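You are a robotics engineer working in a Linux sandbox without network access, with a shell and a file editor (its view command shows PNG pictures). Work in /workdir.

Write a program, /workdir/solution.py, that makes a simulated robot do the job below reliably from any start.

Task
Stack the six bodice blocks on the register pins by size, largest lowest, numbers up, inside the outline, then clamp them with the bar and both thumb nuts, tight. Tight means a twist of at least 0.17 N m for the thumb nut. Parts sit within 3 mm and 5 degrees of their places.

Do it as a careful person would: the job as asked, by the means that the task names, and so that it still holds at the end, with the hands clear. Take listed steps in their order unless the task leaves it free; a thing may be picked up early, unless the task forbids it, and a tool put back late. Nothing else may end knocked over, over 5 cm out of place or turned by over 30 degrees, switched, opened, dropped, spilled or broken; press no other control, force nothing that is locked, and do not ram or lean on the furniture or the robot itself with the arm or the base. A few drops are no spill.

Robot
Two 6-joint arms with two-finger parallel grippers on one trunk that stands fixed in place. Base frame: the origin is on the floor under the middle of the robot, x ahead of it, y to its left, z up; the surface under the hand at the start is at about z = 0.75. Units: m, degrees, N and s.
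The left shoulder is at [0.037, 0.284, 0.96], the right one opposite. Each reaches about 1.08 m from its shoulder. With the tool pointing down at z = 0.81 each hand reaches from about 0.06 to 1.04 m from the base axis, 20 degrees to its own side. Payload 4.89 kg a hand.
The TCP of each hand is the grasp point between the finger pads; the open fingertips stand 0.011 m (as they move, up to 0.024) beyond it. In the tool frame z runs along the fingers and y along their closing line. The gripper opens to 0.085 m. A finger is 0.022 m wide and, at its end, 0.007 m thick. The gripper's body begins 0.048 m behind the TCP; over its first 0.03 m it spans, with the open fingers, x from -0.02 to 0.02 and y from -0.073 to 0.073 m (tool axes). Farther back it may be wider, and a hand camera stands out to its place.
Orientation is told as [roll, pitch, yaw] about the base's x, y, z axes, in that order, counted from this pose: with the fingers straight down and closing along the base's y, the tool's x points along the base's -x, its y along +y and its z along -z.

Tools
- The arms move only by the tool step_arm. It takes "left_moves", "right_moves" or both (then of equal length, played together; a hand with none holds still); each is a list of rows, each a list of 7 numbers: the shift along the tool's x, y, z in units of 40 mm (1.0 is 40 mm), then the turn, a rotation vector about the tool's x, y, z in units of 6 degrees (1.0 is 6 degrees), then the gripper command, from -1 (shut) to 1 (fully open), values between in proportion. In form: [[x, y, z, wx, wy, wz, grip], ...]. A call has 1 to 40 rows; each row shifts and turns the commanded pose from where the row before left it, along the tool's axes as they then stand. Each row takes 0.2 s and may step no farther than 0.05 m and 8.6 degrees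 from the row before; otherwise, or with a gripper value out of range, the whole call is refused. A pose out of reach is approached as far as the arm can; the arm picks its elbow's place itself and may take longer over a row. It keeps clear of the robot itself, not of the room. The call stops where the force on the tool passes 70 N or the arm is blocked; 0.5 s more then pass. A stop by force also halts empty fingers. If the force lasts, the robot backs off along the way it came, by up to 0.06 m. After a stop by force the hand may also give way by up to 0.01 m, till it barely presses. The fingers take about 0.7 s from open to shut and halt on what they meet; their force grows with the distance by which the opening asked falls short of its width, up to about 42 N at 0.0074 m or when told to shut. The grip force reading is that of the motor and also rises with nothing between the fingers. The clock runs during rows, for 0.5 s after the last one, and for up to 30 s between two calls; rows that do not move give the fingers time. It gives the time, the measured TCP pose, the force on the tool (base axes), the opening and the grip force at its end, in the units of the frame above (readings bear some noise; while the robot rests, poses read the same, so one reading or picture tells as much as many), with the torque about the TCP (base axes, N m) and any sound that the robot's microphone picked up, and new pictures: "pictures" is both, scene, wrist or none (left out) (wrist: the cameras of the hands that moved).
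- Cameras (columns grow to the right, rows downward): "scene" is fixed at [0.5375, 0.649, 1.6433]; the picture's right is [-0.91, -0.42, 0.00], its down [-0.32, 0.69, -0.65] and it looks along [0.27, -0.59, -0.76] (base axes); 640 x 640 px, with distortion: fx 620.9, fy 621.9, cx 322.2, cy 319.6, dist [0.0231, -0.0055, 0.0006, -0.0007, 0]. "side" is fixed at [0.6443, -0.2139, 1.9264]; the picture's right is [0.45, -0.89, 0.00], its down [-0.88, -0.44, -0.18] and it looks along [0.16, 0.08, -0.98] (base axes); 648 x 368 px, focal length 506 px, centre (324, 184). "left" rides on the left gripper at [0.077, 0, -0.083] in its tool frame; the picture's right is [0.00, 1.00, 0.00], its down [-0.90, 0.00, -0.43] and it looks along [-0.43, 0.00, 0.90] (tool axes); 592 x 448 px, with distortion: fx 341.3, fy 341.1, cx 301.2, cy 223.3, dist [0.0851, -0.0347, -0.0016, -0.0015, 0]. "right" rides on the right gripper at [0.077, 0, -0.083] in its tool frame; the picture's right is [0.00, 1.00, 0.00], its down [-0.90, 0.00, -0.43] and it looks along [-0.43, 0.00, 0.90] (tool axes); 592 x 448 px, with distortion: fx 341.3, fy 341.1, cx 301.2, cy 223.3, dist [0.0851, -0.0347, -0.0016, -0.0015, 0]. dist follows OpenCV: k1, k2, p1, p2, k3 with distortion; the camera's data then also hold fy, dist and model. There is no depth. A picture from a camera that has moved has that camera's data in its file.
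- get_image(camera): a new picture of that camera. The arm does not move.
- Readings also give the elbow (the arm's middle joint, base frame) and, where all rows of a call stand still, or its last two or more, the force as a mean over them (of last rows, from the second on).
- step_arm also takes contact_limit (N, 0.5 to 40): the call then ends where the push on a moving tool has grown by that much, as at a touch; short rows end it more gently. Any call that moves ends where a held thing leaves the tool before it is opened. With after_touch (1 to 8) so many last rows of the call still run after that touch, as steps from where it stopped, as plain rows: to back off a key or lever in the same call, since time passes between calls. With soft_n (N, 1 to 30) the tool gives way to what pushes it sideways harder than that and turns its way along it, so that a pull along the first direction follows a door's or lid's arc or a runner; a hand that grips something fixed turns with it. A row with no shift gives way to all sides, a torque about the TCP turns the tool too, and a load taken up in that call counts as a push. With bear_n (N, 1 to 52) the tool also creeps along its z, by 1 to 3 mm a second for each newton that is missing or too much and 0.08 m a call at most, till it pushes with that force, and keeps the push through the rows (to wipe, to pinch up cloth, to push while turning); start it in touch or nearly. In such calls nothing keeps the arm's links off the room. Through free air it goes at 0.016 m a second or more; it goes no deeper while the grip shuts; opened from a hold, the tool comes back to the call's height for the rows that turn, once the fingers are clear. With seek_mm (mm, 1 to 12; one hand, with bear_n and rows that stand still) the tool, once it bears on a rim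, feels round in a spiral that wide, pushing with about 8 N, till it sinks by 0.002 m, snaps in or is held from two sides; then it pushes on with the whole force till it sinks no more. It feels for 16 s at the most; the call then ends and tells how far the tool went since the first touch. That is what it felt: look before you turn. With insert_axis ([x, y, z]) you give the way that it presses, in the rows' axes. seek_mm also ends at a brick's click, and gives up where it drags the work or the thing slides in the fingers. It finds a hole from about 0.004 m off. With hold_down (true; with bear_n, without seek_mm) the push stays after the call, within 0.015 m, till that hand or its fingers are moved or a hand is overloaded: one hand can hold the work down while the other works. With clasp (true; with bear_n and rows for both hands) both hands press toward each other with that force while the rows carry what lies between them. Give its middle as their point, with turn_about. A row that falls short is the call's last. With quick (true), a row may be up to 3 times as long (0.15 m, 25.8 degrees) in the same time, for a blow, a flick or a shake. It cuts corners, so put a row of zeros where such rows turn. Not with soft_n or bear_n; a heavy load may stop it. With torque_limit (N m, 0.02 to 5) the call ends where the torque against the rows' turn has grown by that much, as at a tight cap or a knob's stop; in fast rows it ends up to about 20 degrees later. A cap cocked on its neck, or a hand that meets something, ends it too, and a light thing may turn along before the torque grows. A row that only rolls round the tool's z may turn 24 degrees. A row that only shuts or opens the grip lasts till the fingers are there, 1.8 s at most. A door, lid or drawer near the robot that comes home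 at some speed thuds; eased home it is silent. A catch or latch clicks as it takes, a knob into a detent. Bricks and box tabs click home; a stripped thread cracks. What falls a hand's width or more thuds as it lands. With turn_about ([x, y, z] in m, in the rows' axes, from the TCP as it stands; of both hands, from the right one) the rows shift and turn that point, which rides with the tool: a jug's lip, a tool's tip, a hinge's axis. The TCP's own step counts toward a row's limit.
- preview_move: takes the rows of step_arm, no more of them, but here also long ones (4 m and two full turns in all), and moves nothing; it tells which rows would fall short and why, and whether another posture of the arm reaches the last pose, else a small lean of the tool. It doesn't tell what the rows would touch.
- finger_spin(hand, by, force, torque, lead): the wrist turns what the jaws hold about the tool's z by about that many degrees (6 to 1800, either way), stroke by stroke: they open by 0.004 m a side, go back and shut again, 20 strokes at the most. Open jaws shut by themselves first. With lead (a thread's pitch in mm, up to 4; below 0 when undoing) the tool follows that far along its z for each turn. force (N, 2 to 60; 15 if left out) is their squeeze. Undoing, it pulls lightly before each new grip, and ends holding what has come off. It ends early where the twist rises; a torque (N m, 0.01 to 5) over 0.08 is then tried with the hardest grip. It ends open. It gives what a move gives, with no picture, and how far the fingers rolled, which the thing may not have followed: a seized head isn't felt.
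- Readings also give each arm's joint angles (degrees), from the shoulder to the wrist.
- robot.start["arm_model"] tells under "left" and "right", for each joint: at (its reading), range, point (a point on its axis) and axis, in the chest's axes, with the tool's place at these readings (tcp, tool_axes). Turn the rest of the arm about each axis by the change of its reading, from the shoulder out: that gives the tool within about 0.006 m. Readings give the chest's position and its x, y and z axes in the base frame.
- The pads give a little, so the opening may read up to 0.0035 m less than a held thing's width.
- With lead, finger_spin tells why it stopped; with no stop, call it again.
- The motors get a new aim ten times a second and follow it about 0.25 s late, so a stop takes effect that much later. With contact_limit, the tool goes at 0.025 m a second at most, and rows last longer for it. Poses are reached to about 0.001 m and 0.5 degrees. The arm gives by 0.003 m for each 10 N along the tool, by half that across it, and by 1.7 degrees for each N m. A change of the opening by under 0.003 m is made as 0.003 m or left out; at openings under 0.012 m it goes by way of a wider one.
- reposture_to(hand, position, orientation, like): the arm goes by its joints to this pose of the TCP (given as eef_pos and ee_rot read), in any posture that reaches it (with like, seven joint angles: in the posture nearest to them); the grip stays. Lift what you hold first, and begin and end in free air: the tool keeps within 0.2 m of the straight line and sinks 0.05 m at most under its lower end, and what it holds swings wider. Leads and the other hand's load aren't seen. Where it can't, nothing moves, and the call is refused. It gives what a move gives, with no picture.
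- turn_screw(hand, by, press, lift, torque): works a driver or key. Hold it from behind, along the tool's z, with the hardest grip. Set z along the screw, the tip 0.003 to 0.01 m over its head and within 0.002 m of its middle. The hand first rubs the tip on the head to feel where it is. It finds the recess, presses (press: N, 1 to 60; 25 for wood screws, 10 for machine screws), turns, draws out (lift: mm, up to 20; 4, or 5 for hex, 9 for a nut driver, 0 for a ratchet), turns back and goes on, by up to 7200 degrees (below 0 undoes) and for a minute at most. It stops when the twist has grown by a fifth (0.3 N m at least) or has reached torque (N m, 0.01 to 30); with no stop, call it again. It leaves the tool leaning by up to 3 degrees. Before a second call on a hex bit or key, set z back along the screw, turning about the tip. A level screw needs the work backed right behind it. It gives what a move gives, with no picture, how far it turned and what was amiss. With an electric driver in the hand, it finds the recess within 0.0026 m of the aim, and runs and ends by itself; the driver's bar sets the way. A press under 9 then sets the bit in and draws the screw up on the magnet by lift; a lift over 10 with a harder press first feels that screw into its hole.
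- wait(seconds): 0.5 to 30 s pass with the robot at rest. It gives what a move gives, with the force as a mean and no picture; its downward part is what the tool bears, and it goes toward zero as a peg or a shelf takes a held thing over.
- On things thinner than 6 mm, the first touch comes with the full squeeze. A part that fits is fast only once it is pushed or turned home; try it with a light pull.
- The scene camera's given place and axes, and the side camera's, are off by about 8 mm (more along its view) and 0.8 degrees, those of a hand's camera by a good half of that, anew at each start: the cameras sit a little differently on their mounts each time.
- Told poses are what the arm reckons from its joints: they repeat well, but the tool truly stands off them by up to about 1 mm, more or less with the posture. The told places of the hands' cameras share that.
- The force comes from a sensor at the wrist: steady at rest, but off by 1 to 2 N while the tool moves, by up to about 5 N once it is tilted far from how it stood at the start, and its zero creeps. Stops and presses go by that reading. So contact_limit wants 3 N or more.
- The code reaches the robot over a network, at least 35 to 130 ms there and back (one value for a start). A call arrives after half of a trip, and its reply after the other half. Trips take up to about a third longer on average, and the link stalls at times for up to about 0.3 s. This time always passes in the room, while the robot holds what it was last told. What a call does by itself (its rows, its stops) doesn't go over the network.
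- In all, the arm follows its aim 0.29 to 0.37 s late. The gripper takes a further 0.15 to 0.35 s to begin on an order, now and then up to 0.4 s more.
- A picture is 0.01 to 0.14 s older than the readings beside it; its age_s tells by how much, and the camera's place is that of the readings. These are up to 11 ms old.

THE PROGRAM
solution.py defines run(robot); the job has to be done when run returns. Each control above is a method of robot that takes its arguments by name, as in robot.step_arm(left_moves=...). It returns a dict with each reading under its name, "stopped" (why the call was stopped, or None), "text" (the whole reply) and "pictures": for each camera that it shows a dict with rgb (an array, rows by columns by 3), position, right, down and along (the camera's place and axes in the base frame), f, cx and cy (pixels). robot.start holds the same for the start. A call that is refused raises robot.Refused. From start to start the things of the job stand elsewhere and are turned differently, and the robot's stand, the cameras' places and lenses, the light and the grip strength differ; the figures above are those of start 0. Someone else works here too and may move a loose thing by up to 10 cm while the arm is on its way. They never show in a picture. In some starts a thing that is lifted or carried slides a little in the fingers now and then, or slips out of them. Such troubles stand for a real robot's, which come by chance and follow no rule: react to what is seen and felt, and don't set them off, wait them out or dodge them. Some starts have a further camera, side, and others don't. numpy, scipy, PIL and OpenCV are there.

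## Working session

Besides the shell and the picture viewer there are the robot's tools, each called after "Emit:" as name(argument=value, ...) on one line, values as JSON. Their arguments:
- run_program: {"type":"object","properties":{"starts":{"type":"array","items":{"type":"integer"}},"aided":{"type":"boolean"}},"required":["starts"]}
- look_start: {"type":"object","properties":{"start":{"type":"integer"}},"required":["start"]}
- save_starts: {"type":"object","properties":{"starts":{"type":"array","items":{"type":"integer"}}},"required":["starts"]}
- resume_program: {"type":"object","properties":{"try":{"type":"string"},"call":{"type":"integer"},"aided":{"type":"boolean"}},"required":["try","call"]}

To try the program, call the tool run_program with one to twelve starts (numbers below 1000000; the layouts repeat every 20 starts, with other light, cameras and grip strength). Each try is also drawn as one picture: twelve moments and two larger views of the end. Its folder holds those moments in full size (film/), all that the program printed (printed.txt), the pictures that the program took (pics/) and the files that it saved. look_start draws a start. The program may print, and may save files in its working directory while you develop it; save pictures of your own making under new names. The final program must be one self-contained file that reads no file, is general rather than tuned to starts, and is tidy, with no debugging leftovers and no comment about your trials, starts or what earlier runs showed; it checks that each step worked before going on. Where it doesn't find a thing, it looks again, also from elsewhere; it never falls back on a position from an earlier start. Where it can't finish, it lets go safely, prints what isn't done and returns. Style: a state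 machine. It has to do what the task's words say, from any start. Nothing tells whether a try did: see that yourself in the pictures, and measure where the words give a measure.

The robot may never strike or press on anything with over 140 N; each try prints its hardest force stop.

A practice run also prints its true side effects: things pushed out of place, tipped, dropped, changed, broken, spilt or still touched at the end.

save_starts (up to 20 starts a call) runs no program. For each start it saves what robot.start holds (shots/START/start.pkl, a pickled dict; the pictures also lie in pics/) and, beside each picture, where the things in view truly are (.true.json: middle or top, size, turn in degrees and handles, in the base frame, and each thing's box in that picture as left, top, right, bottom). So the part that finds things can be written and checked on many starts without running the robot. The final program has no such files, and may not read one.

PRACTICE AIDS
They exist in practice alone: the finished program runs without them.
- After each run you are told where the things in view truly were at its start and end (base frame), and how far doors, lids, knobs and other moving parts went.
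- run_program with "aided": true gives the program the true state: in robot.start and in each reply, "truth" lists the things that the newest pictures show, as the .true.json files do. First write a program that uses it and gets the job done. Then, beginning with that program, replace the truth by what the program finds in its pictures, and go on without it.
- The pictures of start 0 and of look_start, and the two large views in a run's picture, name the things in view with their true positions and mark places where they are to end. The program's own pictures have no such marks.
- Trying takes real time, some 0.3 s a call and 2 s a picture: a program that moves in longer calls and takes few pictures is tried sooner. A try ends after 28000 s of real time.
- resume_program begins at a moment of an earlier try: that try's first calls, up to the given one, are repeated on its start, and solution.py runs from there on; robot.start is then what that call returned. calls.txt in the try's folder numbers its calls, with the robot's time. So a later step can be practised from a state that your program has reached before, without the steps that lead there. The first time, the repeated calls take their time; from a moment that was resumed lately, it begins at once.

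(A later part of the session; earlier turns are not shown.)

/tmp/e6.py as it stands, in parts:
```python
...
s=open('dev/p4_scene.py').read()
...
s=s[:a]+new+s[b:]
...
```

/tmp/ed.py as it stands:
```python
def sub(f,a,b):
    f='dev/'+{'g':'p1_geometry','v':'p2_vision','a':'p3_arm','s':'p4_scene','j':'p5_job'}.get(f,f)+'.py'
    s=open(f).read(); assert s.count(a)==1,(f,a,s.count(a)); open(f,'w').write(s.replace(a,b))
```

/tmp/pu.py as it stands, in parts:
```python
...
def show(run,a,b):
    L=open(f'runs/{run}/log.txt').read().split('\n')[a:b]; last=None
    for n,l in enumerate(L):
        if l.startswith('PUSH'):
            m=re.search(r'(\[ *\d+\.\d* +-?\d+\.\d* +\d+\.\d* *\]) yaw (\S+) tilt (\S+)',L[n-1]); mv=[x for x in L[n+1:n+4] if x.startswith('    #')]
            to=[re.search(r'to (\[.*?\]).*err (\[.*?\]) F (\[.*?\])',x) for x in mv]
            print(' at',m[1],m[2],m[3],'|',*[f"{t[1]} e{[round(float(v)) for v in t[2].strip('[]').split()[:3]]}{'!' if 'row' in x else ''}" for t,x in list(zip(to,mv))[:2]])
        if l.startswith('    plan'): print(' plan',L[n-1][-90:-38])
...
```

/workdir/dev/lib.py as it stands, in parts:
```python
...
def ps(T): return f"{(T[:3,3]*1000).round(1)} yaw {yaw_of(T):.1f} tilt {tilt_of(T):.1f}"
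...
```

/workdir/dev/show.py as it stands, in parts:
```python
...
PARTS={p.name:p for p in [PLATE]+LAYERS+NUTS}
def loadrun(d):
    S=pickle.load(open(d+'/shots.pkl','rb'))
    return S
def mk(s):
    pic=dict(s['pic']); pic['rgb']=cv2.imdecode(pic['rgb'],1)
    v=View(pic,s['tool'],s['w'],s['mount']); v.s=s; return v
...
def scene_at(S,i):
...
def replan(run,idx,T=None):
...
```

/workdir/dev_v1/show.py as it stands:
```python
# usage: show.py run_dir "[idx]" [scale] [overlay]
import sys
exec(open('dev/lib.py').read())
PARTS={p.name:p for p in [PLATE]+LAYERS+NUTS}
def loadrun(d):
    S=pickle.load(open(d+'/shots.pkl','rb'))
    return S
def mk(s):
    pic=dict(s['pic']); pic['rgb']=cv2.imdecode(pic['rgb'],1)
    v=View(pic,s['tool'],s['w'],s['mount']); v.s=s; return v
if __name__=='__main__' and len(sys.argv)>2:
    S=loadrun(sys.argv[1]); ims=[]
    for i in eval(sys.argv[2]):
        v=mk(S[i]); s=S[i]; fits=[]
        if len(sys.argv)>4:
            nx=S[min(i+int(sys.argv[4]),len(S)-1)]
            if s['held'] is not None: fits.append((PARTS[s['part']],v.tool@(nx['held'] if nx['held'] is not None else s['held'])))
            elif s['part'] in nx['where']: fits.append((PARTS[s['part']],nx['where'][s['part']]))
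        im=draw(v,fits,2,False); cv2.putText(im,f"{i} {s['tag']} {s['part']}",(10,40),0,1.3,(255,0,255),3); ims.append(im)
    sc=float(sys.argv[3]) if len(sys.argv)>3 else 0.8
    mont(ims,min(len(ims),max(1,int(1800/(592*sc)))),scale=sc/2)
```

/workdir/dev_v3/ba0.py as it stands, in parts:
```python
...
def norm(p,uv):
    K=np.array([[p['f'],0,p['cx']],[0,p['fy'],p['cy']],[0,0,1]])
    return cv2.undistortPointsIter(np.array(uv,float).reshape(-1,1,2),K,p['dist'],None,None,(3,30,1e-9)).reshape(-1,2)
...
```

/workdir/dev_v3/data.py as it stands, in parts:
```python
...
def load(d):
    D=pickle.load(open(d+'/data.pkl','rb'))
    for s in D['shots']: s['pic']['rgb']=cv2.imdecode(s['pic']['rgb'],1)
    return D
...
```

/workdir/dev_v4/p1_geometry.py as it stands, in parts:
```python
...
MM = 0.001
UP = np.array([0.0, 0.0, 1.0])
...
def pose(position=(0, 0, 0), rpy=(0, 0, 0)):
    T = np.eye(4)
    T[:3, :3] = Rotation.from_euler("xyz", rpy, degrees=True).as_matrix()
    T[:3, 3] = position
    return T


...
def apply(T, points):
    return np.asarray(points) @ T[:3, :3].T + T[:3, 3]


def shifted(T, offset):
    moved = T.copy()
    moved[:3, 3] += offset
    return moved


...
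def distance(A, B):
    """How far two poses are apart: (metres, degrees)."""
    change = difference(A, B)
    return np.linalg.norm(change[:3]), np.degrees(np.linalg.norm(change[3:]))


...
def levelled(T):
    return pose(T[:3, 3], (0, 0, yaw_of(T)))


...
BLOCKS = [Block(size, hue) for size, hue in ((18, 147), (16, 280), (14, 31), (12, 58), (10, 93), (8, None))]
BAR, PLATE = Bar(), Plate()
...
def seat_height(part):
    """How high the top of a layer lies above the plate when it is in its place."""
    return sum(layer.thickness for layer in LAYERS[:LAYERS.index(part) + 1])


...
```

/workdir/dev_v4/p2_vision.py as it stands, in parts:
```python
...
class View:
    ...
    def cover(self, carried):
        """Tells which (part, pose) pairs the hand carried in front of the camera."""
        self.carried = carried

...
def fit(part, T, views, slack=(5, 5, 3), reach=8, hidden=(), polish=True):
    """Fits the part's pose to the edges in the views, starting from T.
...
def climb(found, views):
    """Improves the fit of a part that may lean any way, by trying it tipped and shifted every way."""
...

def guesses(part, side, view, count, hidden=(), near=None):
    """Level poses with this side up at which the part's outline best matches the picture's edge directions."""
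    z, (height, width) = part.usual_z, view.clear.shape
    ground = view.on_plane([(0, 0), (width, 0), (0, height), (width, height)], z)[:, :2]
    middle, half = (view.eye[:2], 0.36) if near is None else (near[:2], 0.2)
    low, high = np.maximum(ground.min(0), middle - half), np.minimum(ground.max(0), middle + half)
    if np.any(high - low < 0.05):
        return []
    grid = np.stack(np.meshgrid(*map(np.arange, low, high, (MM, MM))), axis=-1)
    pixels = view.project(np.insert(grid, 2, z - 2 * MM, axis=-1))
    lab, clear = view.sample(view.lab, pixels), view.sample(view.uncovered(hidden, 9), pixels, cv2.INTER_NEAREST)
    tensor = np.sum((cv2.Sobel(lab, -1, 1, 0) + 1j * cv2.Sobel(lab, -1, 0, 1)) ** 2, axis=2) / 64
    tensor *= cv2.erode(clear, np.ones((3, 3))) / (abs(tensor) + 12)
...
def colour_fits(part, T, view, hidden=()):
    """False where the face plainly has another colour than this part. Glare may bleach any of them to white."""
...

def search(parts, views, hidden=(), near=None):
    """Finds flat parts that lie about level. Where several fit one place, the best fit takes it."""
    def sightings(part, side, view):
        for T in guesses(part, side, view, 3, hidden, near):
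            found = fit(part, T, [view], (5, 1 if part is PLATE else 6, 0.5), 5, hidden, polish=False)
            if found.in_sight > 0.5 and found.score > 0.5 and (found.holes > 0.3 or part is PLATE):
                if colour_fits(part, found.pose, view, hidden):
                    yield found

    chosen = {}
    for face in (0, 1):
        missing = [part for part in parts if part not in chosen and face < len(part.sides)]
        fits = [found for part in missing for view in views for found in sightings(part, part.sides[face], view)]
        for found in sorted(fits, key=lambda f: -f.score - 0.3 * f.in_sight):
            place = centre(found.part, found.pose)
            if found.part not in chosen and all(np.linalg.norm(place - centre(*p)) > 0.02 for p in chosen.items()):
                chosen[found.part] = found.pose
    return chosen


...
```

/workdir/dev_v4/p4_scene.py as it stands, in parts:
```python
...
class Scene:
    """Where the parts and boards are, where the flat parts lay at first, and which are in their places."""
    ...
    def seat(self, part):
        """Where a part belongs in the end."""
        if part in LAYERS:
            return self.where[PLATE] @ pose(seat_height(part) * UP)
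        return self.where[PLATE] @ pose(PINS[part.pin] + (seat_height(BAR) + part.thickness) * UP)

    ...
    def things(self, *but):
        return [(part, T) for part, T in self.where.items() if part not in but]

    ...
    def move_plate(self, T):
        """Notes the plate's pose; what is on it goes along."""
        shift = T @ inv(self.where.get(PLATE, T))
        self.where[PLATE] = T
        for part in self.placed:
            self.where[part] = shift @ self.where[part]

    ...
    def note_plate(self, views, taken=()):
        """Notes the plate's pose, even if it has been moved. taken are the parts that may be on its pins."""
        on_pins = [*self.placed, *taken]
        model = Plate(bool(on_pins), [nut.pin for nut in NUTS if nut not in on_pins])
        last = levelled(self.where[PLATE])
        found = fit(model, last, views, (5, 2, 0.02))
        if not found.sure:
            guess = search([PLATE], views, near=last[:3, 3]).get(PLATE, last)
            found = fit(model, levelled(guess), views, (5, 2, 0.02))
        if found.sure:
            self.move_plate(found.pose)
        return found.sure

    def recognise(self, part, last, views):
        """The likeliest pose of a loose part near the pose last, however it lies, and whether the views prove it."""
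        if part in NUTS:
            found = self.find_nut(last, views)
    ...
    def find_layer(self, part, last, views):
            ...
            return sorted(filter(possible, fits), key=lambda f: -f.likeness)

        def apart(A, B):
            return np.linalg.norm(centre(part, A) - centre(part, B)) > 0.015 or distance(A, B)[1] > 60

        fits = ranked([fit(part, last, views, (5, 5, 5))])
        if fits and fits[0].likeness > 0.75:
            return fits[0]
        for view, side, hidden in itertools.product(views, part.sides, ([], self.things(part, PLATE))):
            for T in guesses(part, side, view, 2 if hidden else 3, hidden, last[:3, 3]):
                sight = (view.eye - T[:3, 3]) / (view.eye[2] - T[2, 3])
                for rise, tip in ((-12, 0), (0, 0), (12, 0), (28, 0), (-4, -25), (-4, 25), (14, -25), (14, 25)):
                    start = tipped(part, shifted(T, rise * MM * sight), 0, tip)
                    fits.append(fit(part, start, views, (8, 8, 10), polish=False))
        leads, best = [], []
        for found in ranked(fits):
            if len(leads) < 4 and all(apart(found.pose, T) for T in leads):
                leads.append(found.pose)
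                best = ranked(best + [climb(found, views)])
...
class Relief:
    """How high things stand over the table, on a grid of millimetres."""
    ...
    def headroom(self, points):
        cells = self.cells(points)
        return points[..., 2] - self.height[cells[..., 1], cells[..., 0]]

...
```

View /workdir/v/a.png

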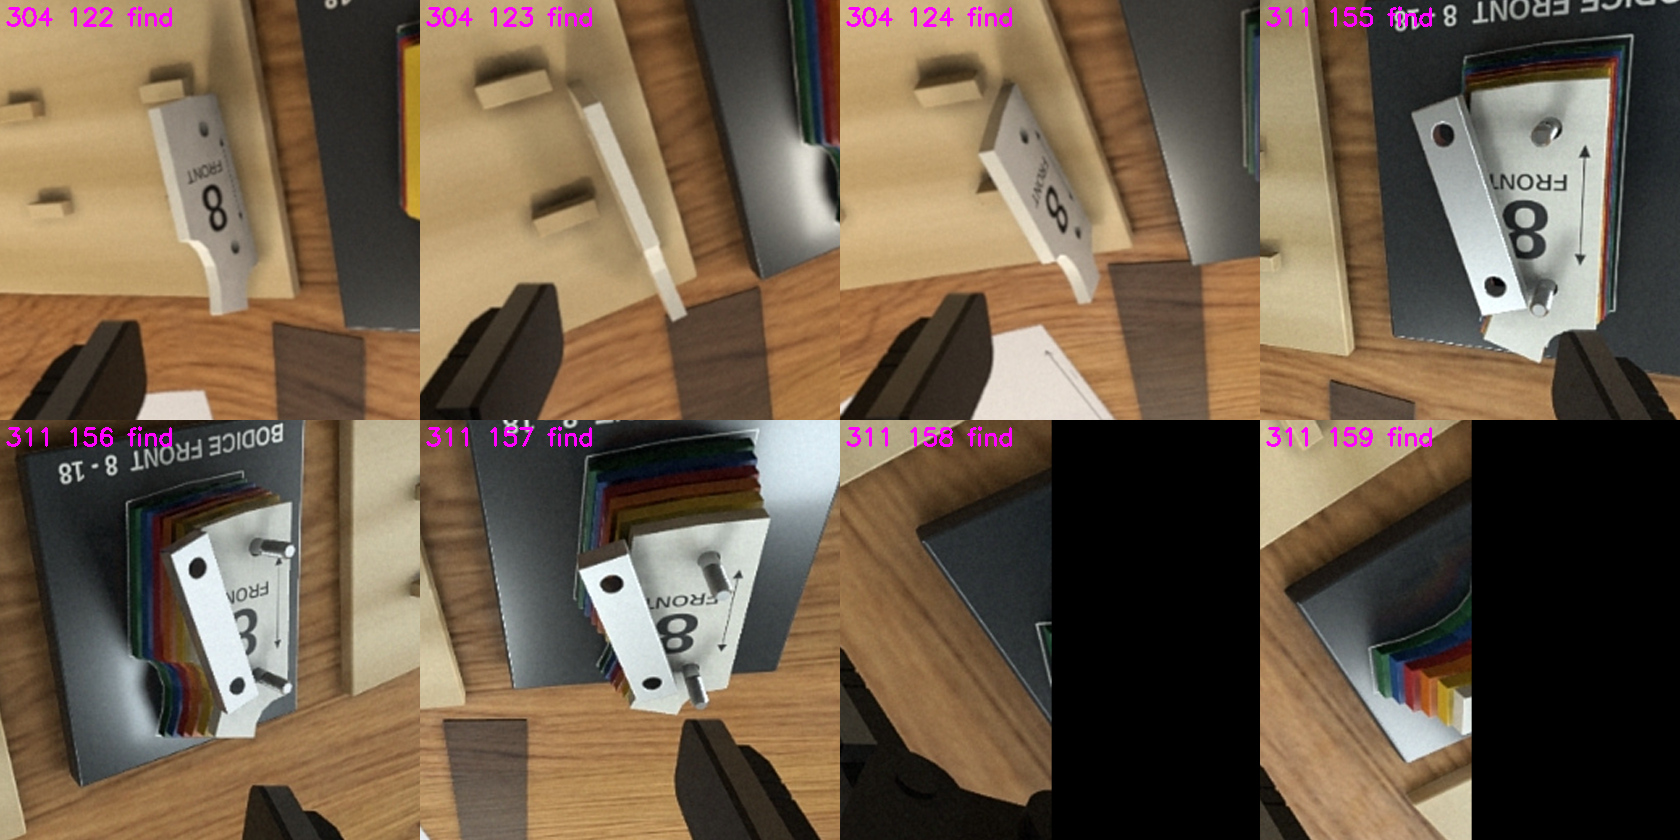

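```bash
cd /workdir && grep -n "PUSH" runs/036_start312/log.txt | head -5; awk 'NR>=60 && NR<=125' runs/036_start312/log.txt | cut -c1-190
```

```text
58:PUSH block 16 #95 t225
113:PUSH block 16 #147 t367
118:PUSH block 16 #160 t400
123:PUSH block 16 #175 t442
128:PUSH block 16 #190 t482
    #102 r t251 to [700.4  58.9 784. ] el 64 err [ 0.1  0.1 -0.6  0.1 -0.1  0. ] F [0.6, 0.3, 0.0] w 0.0 g 16.9 5 
    #103 r t252 to [697.5  57.9 784. ] el 65 err [ 0.2 -0.1 -0.1  0.  -0.3 -0. ] F [0.2, 0.3, -0.4] w 0.0 g 18.1 5 
FIND block 16 #105 t255
    plan left rpy [-0. -1.  3.] grip [ 0.  0. 90.] [ 3.5 38.8 16.5] w 45+14 c 46 joints [-16.  55.  90.  18.   1.] rest False cpu 5.7
PICK block 16 #110 t268
    fit block 16 [52, 53] sup 0.91 h 0.82 w 0.90 vis 1.00 [783.8  67.6 757.4] yaw -87.4 tilt 1.0 d [ 0.1 -0.2  0.7  0.4  0.2  0.1]
    #116 l t286 to [822.4  65.8 774.6] el 54 err [ 0.1  0.9 -0.4 -0.  -0.1  0.3] F [-0.5, -0.2, 1.0] w 0.0589 g 0.1 5 
    #118 l t290 to [822.4  65.8 794.6] el 53 err [ 1.1  0.4  0.3 -0.  -0.2  0.3] F [-0.7, 0.4, -0.6] w 0.0467 g 31.6 12 
ALIGN block 16 #120 t293
    best_fit block 16 [55] sup 0.91 h 0.82 w 0.91 vis 0.88 [729.  226.2 869.4] yaw -87.7 tilt 0.3 d [ 0.   0.9 -0.6  0.3 -0.2  1.3]
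    fit block 16 [55] sup 0.91 h 0.82 w 0.91 vis 0.88 [729.  226.2 869.5] yaw -87.7 tilt 0.4 d [ 0.   0.9 -0.5  0.3 -0.1  1.3]
    fit register plate [54, 55] sup 0.13 h 0.16 w 0.04 vis 0.47 [711.3 154.7 765.2] yaw -88.0 tilt 0.0 d [ 1.3 -0.6 -0.1 -0.   0.   1.4]
    search [54, 55]
    fit register plate [54, 55] sup 0.13 h 0.16 w 0.04 vis 0.47 [711.3 154.7 765.2] yaw -88.0 tilt 0.0 d [ 1.3 -0.6 -0.1 -0.   0.   1.4]
    search [54, 55, 56, 57]
    search [54, 55, 56, 57] 
       block 14 [716.2 290.6 772.5] yaw -88.1 tilt 0.2 
       clamp bar [619.7 330.8 773. ] yaw 1.0 tilt 0.1
ALIGN block 16 #124 t300
    best_fit block 16 [59] sup 0.91 h 0.79 w 0.91 vis 0.88 [730.3 225.3 868.5] yaw -88.9 tilt 0.4 d [-0.  -0.  -0.1 -0.  -0.1  0.1]
    fit block 16 [59] sup 0.91 h 0.82 w 0.91 vis 0.88 [730.3 225.3 868.5] yaw -88.9 tilt 0.4 d [ 0.  -0.  -0.1  0.  -0.1  0.1]
    fit register plate [58, 59] sup 0.12 h 0.15 w 0.03 vis 0.49 [710.8 153.9 765.4] yaw -87.5 tilt 0.0 d [ 0.8 -1.3 -0.  -0.   0.   1.9]
    search [58, 59]
    fit register plate [58, 59] sup 0.12 h 0.15 w 0.03 vis 0.49 [710.8 153.9 765.4] yaw -87.5 tilt 0.0 d [ 0.8 -1.3 -0.  -0.   0.   1.9]
    search [58, 59, 60, 61]
    search [58, 59, 60, 61] 
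       block 14 [716.3 290.7 772.4] yaw -88.1 tilt 0.2 
       clamp bar [620.  330.5 773.5] yaw 1.1 tilt 0.1
ALIGN block 16 #128 t314
    best_fit block 16 [63] sup 0.89 h 0.73 w 0.89 vis 0.88 [730.5 225.4 868.4] yaw -89.1 tilt 0.6 d [-0.  -0.1 -0.   0.  -0.   0.1]
    fit block 16 [63] sup 0.89 h 0.76 w 0.89 vis 0.88 [730.5 225.4 868.4] yaw -89.1 tilt 0.6 d [-0.  -0.1 -0.  -0.  -0.   0.1]
    fit register plate [62, 63] sup 0.14 h 0.16 w 0.05 vis 0.50 [711.4 154.9 765.4] yaw -87.4 tilt 0.0 d [ 1.4 -0.4  0.  -0.  -0.   2. ]
    search [62, 63]
    fit register plate [62, 63] sup 0.14 h 0.16 w 0.05 vis 0.50 [711.4 154.9 765.4] yaw -87.4 tilt 0.0 d [ 1.4 -0.4  0.  -0.  -0.   2. ]
    search [62, 63, 64, 65]
    search [62, 63, 64, 65] 
       block 14 [716.9 290.7 772.1] yaw -88.1 tilt 0.1 
       clamp bar [620.2 330.7 773.5] yaw 1.0 tilt 0.1
ALIGN block 16 #132 t326
    best_fit block 16 [67] sup 0.89 h 0.74 w 0.89 vis 0.88 [730.7 225.2 868.2] yaw -89.1 tilt 0.4 d [ 0. -0. -0.  0. -0.  0.]
    fit block 16 [67] sup 0.89 h 0.74 w 0.89 vis 0.88 [730.7 225.2 868.2] yaw -89.1 tilt 0.3 d [ 0.  -0.  -0.   0.  -0.   0.1]
    fit register plate [66, 67] sup 0.10 h 0.15 w 0.04 vis 0.49 [711.2 155.3 765.5] yaw -88.9 tilt 0.0 d [ 1.2 -0.   0.1  0.   0.   0.5]
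    search [66, 67]
    fit register plate [66, 67] sup 0.10 h 0.15 w 0.04 vis 0.49 [711.2 155.3 765.5] yaw -88.9 tilt 0.0 d [ 1.2 -0.   0.1  0.   0.   0.5]
    search [66, 67, 68, 69]
    search [66, 67, 68, 69] 
       block 14 [716.3 290.5 772.5] yaw -88.1 tilt 0.1 
       clamp bar [620.  330.7 773.5] yaw 1.1 tilt 0.1
ALIGN block 16 #136 t339
SET_DOWN block 16 #136 t339
    #139 l t354 to [757.6   4.  777.8] el 61 err [0.5 0.4 4.3 0.1 0.1 0.2] F [-0.4, 0.4, 0.9] w 0.0467 g 30.8 4 row 19 (left hand): the force on the tool changed by as much as 
    #141 l t357 to [758.1   4.5 797.1] el 61 err [-0.1 -0.1  0.3  0.   0.   0. ] F [-0.4, 0.0, -0.1] w 0.0597 g 0.0  
FIND block 16 #143 t360
PUSH block 16 #147 t367
    #152 r t383 to [662.7 -37.9 792.1] el 84 err [-0.3 -0.1 -0.7 -0.  -0.1 -0.2] F [-0.6, -0.1, -0.6] w 0.0 g 17.5 4 
    #153 r t388 to [706.9 -12.4 792.1] el 73 err [-0.1 -0.9 -0.2 -0.  -0.1 -0.2] F [-0.1, -0.1, 0.2] w 0.0 g 17.5 5 
    #154 r t389 to [704.3 -13.9 792.1] el 74 err [-0.6 -0.3  0.   0.  -0.2 -0.2] F [0.4, 0.6, 0.2] w 0.0 g 17.6 5 
FIND block 16 #156 t391
PUSH block 16 #160 t400
    #166 l t426 to [707.8 -36.3 784. ] el 66 err [ 0.1  0.1 12.8  0.2  0.3 -0.1] F [-0.2, 0.2, 1.1] w 0.0 g 25.6 4 row 11 (left hand): the force on the tool changed by as much as 
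    #168 l t430 to [723.3  -9.4 798.8] el 66 err [-0.4  0.1  0.4 -0.5 -0.1 -0.1] F [-0.4, -0.2, 0.5] w 0.0 g 25.5 5 
    #169 l t431 to [721.8 -12.  798.8] el 66 err [-0.1 -0.2  0.4 -0.5 -0.1 -0.1] F [-0.3, 0.2, 0.1] w 0.0 g 26.0 5 
FIND block 16 #171 t434
PUSH block 16 #175 t442
    #181 r t466 to [789.2 -36.4 784. ] el 58 err [-0.6  0.1  0.2 -0.1 -0.3  0.1] F [0.4, 0.2, 0.3] w 0.0 g 25.3 4 row 12 (right hand): the force on the tool changed by as much as
    #183 r t470 to [765.5 -16.5 786.2] el 61 err [-0.3 -0.   0.4  0.1  0.2  0.1] F [0.2, -0.1, -0.4] w 0.0 g 25.0 5 
```

```bash
cd /workdir && cat > /tmp/e1.py <<'EOF'
exec(open('/tmp/ed.py').read())
sub('v','''def guesses(part, side, view, count, hidden=(), near=None):
    """Level poses with this side up at which the part's outline best matches the picture's edge directions."""
    z, (height, width) = part.usual_z, view.clear.shape
''','''def guesses(part, side, view, count, hidden=(), near=None):
    """Level poses with this side up at which the part's outline best matches the picture's edge directions:
    anywhere at its usual height, or else round the point near and at the height of that."""
    z, (height, width) = part.usual_z if near is None else near[2], view.clear.shape
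''')
sub('v','''def search(parts, views, hidden=(), near=None):''','''def search(parts, views, hidden=()):''')
sub('v','''        for T in guesses(part, side, view, 3, hidden, near):''','''        for T in guesses(part, side, view, 3, hidden):''')
sub('s','''        if not found.sure:
            guess = search([PLATE], views, near=last[:3, 3]).get(PLATE, last)
            found = fit(model, levelled(guess), views, (5, 2, 0.02))
        if found.sure:
''','''        if not found.sure:
            starts = [T for view in views for T in guesses(PLATE, np.eye(4), view, 3, near=last[:3, 3])]
            starts += [last @ pose((x * MM, y * MM, 0), (0, 0, turn))
                       for x, y, turn in itertools.product((-12, 0, 12), (-12, 0, 12), (-6, 0, 6))]
            for top in [block for block in self.placed if block in BLOCKS][-1:]:
                starts += [shifted(T, -seat_height(top) * UP) for view in views
                           for T in guesses(top, np.eye(4), view, 2, near=self.seat(top)[:3, 3])]
            found = max((fit(model, T, views, (8, 2, 0.02), 12) for T in starts), key=lambda f: f.support + f.worst)
        if found.sure:
''')
sub('s','''        for view, side, hidden in itertools.product(views, part.sides, ([], self.things(part, PLATE))):
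            for T in guesses(part, side, view, 2 if hidden else 3, hidden, last[:3, 3]):
''','''        low, high = (np.r_[last[:2, 3], z] for z in (part.usual_z, self.seat(part)[2, 3]))
        levels = [(low, []), (low, self.things(part, PLATE))] + [(high, [])] * int(high[2] > low[2] + 0.01)
        for view, side, (near, hidden) in itertools.product(views, part.sides, levels):
            for T in guesses(part, side, view, 2 if hidden else 3, hidden, near):
''')
EOF
python3 /tmp/e1.py && cat > dev/t_plate.py <<'EOF'
import sys; A=sys.argv[:]; sys.argv=sys.argv[:1]; exec(open('dev/show.py').read())
import re
rng=np.random.default_rng(1)
S=loadrun('runs/036_start312'); sc=scene_at(S,54)
for idx in ([54,55],[58,59],[56,57]):
    sc=scene_at(S,54); V=[mk(S[i]) for i in idx]
    for v in V: v.cover([(PARTS[v.s['part']],v.tool@v.s['held'])])
    t=time.time(); print(idx, sc.note_plate(V), ps(sc.where[PLATE]), time.time()-t)
for run in sorted(glob.glob('runs/025*'))[:6]:
    S=loadrun(run); out=[]
    for l in open(run+'/log.txt'):
        m=re.match(r'    fit register plate (\[\d+, \d+\]) sup (\S+)',l)
        if m and float(m[2])>0.6:
            idx=eval(m[1]); V=[mk(S[i]) for i in idx]; sc=Scene(); s=S[idx[0]]
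            sc.where={PARTS[n]:T for n,T in s['where'].items()}; sc.placed=[PARTS[n] for n in s['placed']]
            taken=[] if s['tag']=='align' else [PARTS[s['part']]]
            if s['tag']=='align':
                for v in V: v.cover([(PARTS[s['part']],v.tool@s['held'])])
            T0=sc.where[PLATE]; a=rng.uniform(0,7); r=rng.choice([12,25,50])*MM
            sc.move_plate(T0@pose((r*np.cos(a),r*np.sin(a),0),(0,0,rng.uniform(-15,15))))
            ok=sc.note_plate(V,taken); d=distance(sc.where[PLATE],T0)
            out.append('.' if ok and d[0]<2.5*MM and d[1]<2 else f'X{d[0]/MM:.0f}/{d[1]:.0f} ' if ok else s['tag'][0]+str(len(sc.placed))+' ')
    print(run,''.join(out),flush=True)
EOF
time python3 dev/t_plate.py
```

```text
[54, 55] True [711.6 164.7 765.9] yaw -84.7 tilt 0.0 1.2287001609802246
[58, 59] True [711.4 164.5 765.5] yaw -84.6 tilt 0.0 1.2308285236358643
[56, 57] False [710.  155.3 765.4] yaw -89.4 tilt 0.0 0.8154492378234863
runs/025_start124 ................
runs/025_start130 ................
runs/025_start141 ................
runs/025_start143 ................
runs/025_start146 ......
runs/025_start151 ................
real	1m52.304s
user	1m48.979s
sys	0m0.636s
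```

```bash
cd /workdir && cat > /tmp/t2.py <<'EOF'
import sys; sys.argv=sys.argv[:1]; exec(open('dev/show.py').read())
sc,P,p,V=replan('runs/036_start311',[155,156,157])
T=pose((0.704,0.229,0.810),(0,0,-75))
f=climb(fit(BAR,T,V,(8,8,10),12),V); print(ps(f.pose),f.likeness,f.support,f.holes,f.worst)
others=Relief(T[:3,3],sc.things(BAR)); print((others.headroom(apply(f.pose, BAR.rim[0] + BAR.middle * UP)) < -1 * MM).mean(), [colour_fits(BAR,f.pose,v) for v in V])
EOF
python3 /tmp/t2.py
```

```text
036_start311 155 clamp bar True [703.5 229.6 809.9] yaw 105.3 tilt 0.4 score 0.78 7.5s
     plan 0.2s left cost 14 grip [  0.   0. -90.] [ 0. -6. 18.] tool [ 0.  0. 15.]
[703.5 229.5 809.9] yaw -74.7 tilt 0.7 0.8115657763223243 0.7460484079302974 0.8682914576598112 0.6148036100113752
0.02857142857142857 [np.True_, np.True_, np.True_]
```

```bash
cd /workdir && ls runs | sed 's/_start.*//' | sort | uniq -c | tr '\n' ' '; echo; for d in runs/02[0-5]*; do n=$(grep -c "search \[" $d/log.txt 2>/dev/null); echo -n "$(basename $d):$n "; done; echo; grep -h -i -E "moved|someone|pushed" runs/02[0-5]*/printed.txt | sort | uniq -c | head; ls runs/025_start124; cat runs/025_start124/printed.txt
```

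```text
      1 002       1 003       1 004       1 005       1 006       6 007       1 008       1 009       1 010       1 011       1 012       1 013       1 014       1 015       6 016       1 017       1 018       8 019       1 020       1 021      12 022       1 023       1 024      12 025       1 026       4 027       4 028       1 029       1 030       4 031       1 032       1 033       1 034       1 035       6 036 
020_start118: 021_start101: 022_start101:2 022_start114:2 022_start116:1 022_start118:1 022_start120:1 022_start122:1 022_start124:19 022_start125:2 022_start127:1 022_start128:1 022_start129:1 022_start130:1 023_start130: 024_start130: 025_start124:1 025_start130:1 025_start141:1 025_start143:1 025_start146:11 025_start151:1 025_start152:1 025_start153:1 025_start154:1 025_start155:1 025_start157:1 025_start159:1 
calls.txt
film
film.png
log.txt
printed.txt
shots.pkl
solution.py
Done: the stack is clamped and both nuts are tight.
```

```bash
cd /workdir && python3 - <<'EOF'
import glob,re,numpy as np,pickle
for d in sorted(glob.glob('runs/0[12][0-9]_*')+glob.glob('runs/03*')):
    try: S=pickle.load(open(d+'/shots.pkl','rb'))
    except Exception as e: continue
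    if len(S)<60: continue
    first=next((s for s in S if s['tag']=='find'),None)
    if not first or 'where' not in first: continue
    out=[]
    for n,T in first['where'].items():
        if n=='register plate':
            P=np.array([s['where'][n][:2,3] for s in S if n in s['where']]); m=np.linalg.norm(P-P[0],axis=1).max()*1000
            if m>4: out.append(f'PLATE {m:.0f}')
        else:
            s=next((s for s in S if s['part']==n and s['tag']=='pick'),None)
            if s is not None:
                m=np.linalg.norm((s['where'][n]-T)[:2,3])*1000
                if m>12: out.append(f'{n} {m:.0f}')
    if out: print(d[5:],out)
EOF
```

```text
022_start124 ['PLATE 140']
022_start125 ['first thumb nut 85', 'second thumb nut 86']
025_start143 ['second thumb nut 88']
027_start202 ['block 8 41']
027_start205 ['first thumb nut 86', 'second thumb nut 86']
028_start207 ['block 8 25']
031_start201 ['block 14 15', 'block 10 567']
031_start206 ['block 8 45', 'block 12 26', 'block 14 42']
031_start217 ['block 14 35']
033_start217 ['block 12 34']
034_start217 ['block 12 34']
036_start312 ['PLATE 9']
036_start313 ['block 8 15']
```

```bash
cd /workdir && ls shots/4 shots/4/pics | head -20; python3 - <<'EOF'
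import json,glob
f=glob.glob('shots/4/pics/*scene*.true.json')[0]; d=json.load(open(f)); 
for t in (d if isinstance(d,list) else d.get('things',d)): print(str(t)[:200])
EOF
```

```text
shots/4:
pics
start.pkl

shots/4/pics:
000_left.json
000_left.png
000_left.true.json
000_right.json
000_right.png
000_right.true.json
000_scene.json
000_scene.png
000_scene.true.json
000_side.json
000_side.png
000_side.true.json
{'name': 'register plate', 'centre': [0.79, 0.19, 0.785], 'size': [0.13, 0.15, 0.07], 'yaw': -90.0, 'tilt': 0, 'foot_top_z': [0.75, 0.82], 'box': [303, 218, 387, 282]}
{'name': 'bodice block', 'centre': [0.827, 0.428, 0.77], 'size': [0.06, 0.118, 0.006], 'yaw': -87.0, 'tilt': 0, 'foot_top_z': [0.767, 0.773], 'box': [369, 166, 418, 191]}
{'name': 'bodice block', 'centre': [0.779, 0.05, 0.77], 'size': [0.057, 0.114, 0.006], 'yaw': -92.0, 'tilt': 0, 'foot_top_z': [0.767, 0.773], 'box': [289, 273, 345, 308]}
{'name': 'bodice block', 'centre': [0.835, 0.34, 0.77], 'size': [0.054, 0.11, 0.006], 'yaw': -83.0, 'tilt': 0, 'foot_top_z': [0.767, 0.773], 'box': [361, 193, 410, 215]}
{'name': 'bodice block', 'centre': [0.777, -0.134, 0.77], 'size': [0.051, 0.106, 0.006], 'yaw': -91.0, 'tilt': 0, 'foot_top_z': [0.767, 0.773], 'box': [252, 344, 309, 381]}
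{'name': 'bodice block', 'centre': [0.814, 0.524, 0.77], 'size': [0.048, 0.102, 0.006], 'yaw': -82.0, 'tilt': 0, 'foot_top_z': [0.767, 0.773], 'box': [379, 143, 421, 162]}
{'name': 'bodice block', 'centre': [0.776, -0.038, 0.77], 'size': [0.045, 0.098, 0.006], 'yaw': -87.0, 'tilt': 0, 'foot_top_z': [0.767, 0.773], 'box': [275, 309, 325, 337]}
{'name': 'clamp bar', 'centre': [0.724, 0.379, 0.771], 'size': [0.016, 0.074, 0.008], 'yaw': 6.0, 'tilt': 0, 'foot_top_z': [0.767, 0.775], 'box': [340, 170, 353, 194]}
{'name': 'thumb nut', 'centre': [0.679, 0.158, 0.757], 'size': [0.024, 0.024, 0.014], 'yaw': -94.0, 'tilt': 0, 'foot_top_z': [0.75, 0.764], 'box': [288, 240, 299, 251]}
{'name': 'thumb nut', 'centre': [0.63, 0.036, 0.757], 'size': [0.024, 0.024, 0.014], 'yaw': 95.0, 'tilt': 0, 'foot_top_z': [0.75, 0.764], 'box': [244, 274, 256, 285]}
{'name': 'top rail', 'centre': [0.688, -0.325, 0.772], 'size': [0.224, 0.034, 0.01], 'yaw': -90.0, 'tilt': 0, 'foot_top_z': [0.767, 0.777], 'box': [146, 380, 228, 504]}
{'name': 'binding reel', 'centre': [0.791, -0.242, 0.786], 'size': [0.054, 0.054, 0.022], 'yaw': 0.0, 'tilt': 90, 'foot_top_z': [0.757, 0.815], 'box': [247, 399, 280, 427]}
{'name': 'binding reel', 'centre': [0.791, -0.296, 0.786], 'size': [0.054, 0.054, 0.022], 'yaw': 0.0, 'tilt': 90, 'foot_top_z': [0.757, 0.815], 'box': [233, 426, 268, 455]}
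{'name': 'bar parts board', 'centre': [0.795, 0.426, 0.758], 'size': [0.28, 0.21, 0.017], 'yaw': -84.0, 'tilt': 0, 'foot_top_z': [0.75, 0.767], 'box': [324, 138, 433, 233]}
{'name': 'binding reel', 'centre': [0.791, -0.35, 0.786], 'size': [0.054, 0.054, 0.022], 'yaw': 0.0, 'tilt': 90, 'foot_top_z': [0.757, 0.815], 'box': [218, 456, 255, 484]}
{'name': 'nut parts board', 'centre': [0.748, -0.042, 0.758], 'size': [0.28, 0.21, 0.017], 'yaw': -90.0, 'tilt': 0, 'foot_top_z': [0.75, 0.767], 'box': [207, 261, 359, 404]}
```

```bash
cd /workdir && python3 - <<'EOF'
import glob,re,numpy as np,pickle,json
for d in sorted(glob.glob('runs/02[25]_*')+glob.glob('runs/03[16]*')+glob.glob('runs/02[78]*')):
    S=pickle.load(open(d+'/shots.pkl','rb')); st=int(d.split('start')[1])
    first=next((s for s in S if s['tag']=='find'),None)
    tr=json.load(open(f'shots/{st%20}/pics/000_scene.true.json'))
    tr=tr if isinstance(tr,list) else tr.get('things')
    out=[]
    for n,T in first['where'].items():
        key='bodice block' if n.startswith('block') else 'thumb nut' if 'nut' in n else n
        c=[np.array(t['centre'][:2]) for t in tr if t['name']==key]
        m=min([np.linalg.norm(x-T[:2,3]) for x in c],default=-1)*1000
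        if m>22: out.append(f'{n} {m:.0f}')
    print(d[5:],out,end='; ')
EOF
```

```text
022_start101 []; 022_start114 []; 022_start116 []; 022_start118 []; 022_start120 []; 022_start122 []; 022_start124 []; 022_start125 []; 022_start127 []; 022_start128 []; 022_start129 []; 022_start130 []; 025_start124 []; 025_start130 []; 025_start141 []; 025_start143 []; 025_start146 []; 025_start151 []; 025_start152 []; 025_start153 []; 025_start154 []; 025_start155 []; 025_start157 []; 025_start159 []; 027_start200 []; 027_start202 []; 027_start205 []; 027_start214 []; 028_start207 []; 028_start209 []; 028_start215 []; 028_start218 []; 031_start201 []; 031_start203 []; 031_start206 []; 031_start217 []; 036_start304 []; 036_start308 []; 036_start310 []; 036_start311 []; 036_start312 []; 036_start313 []; 
```

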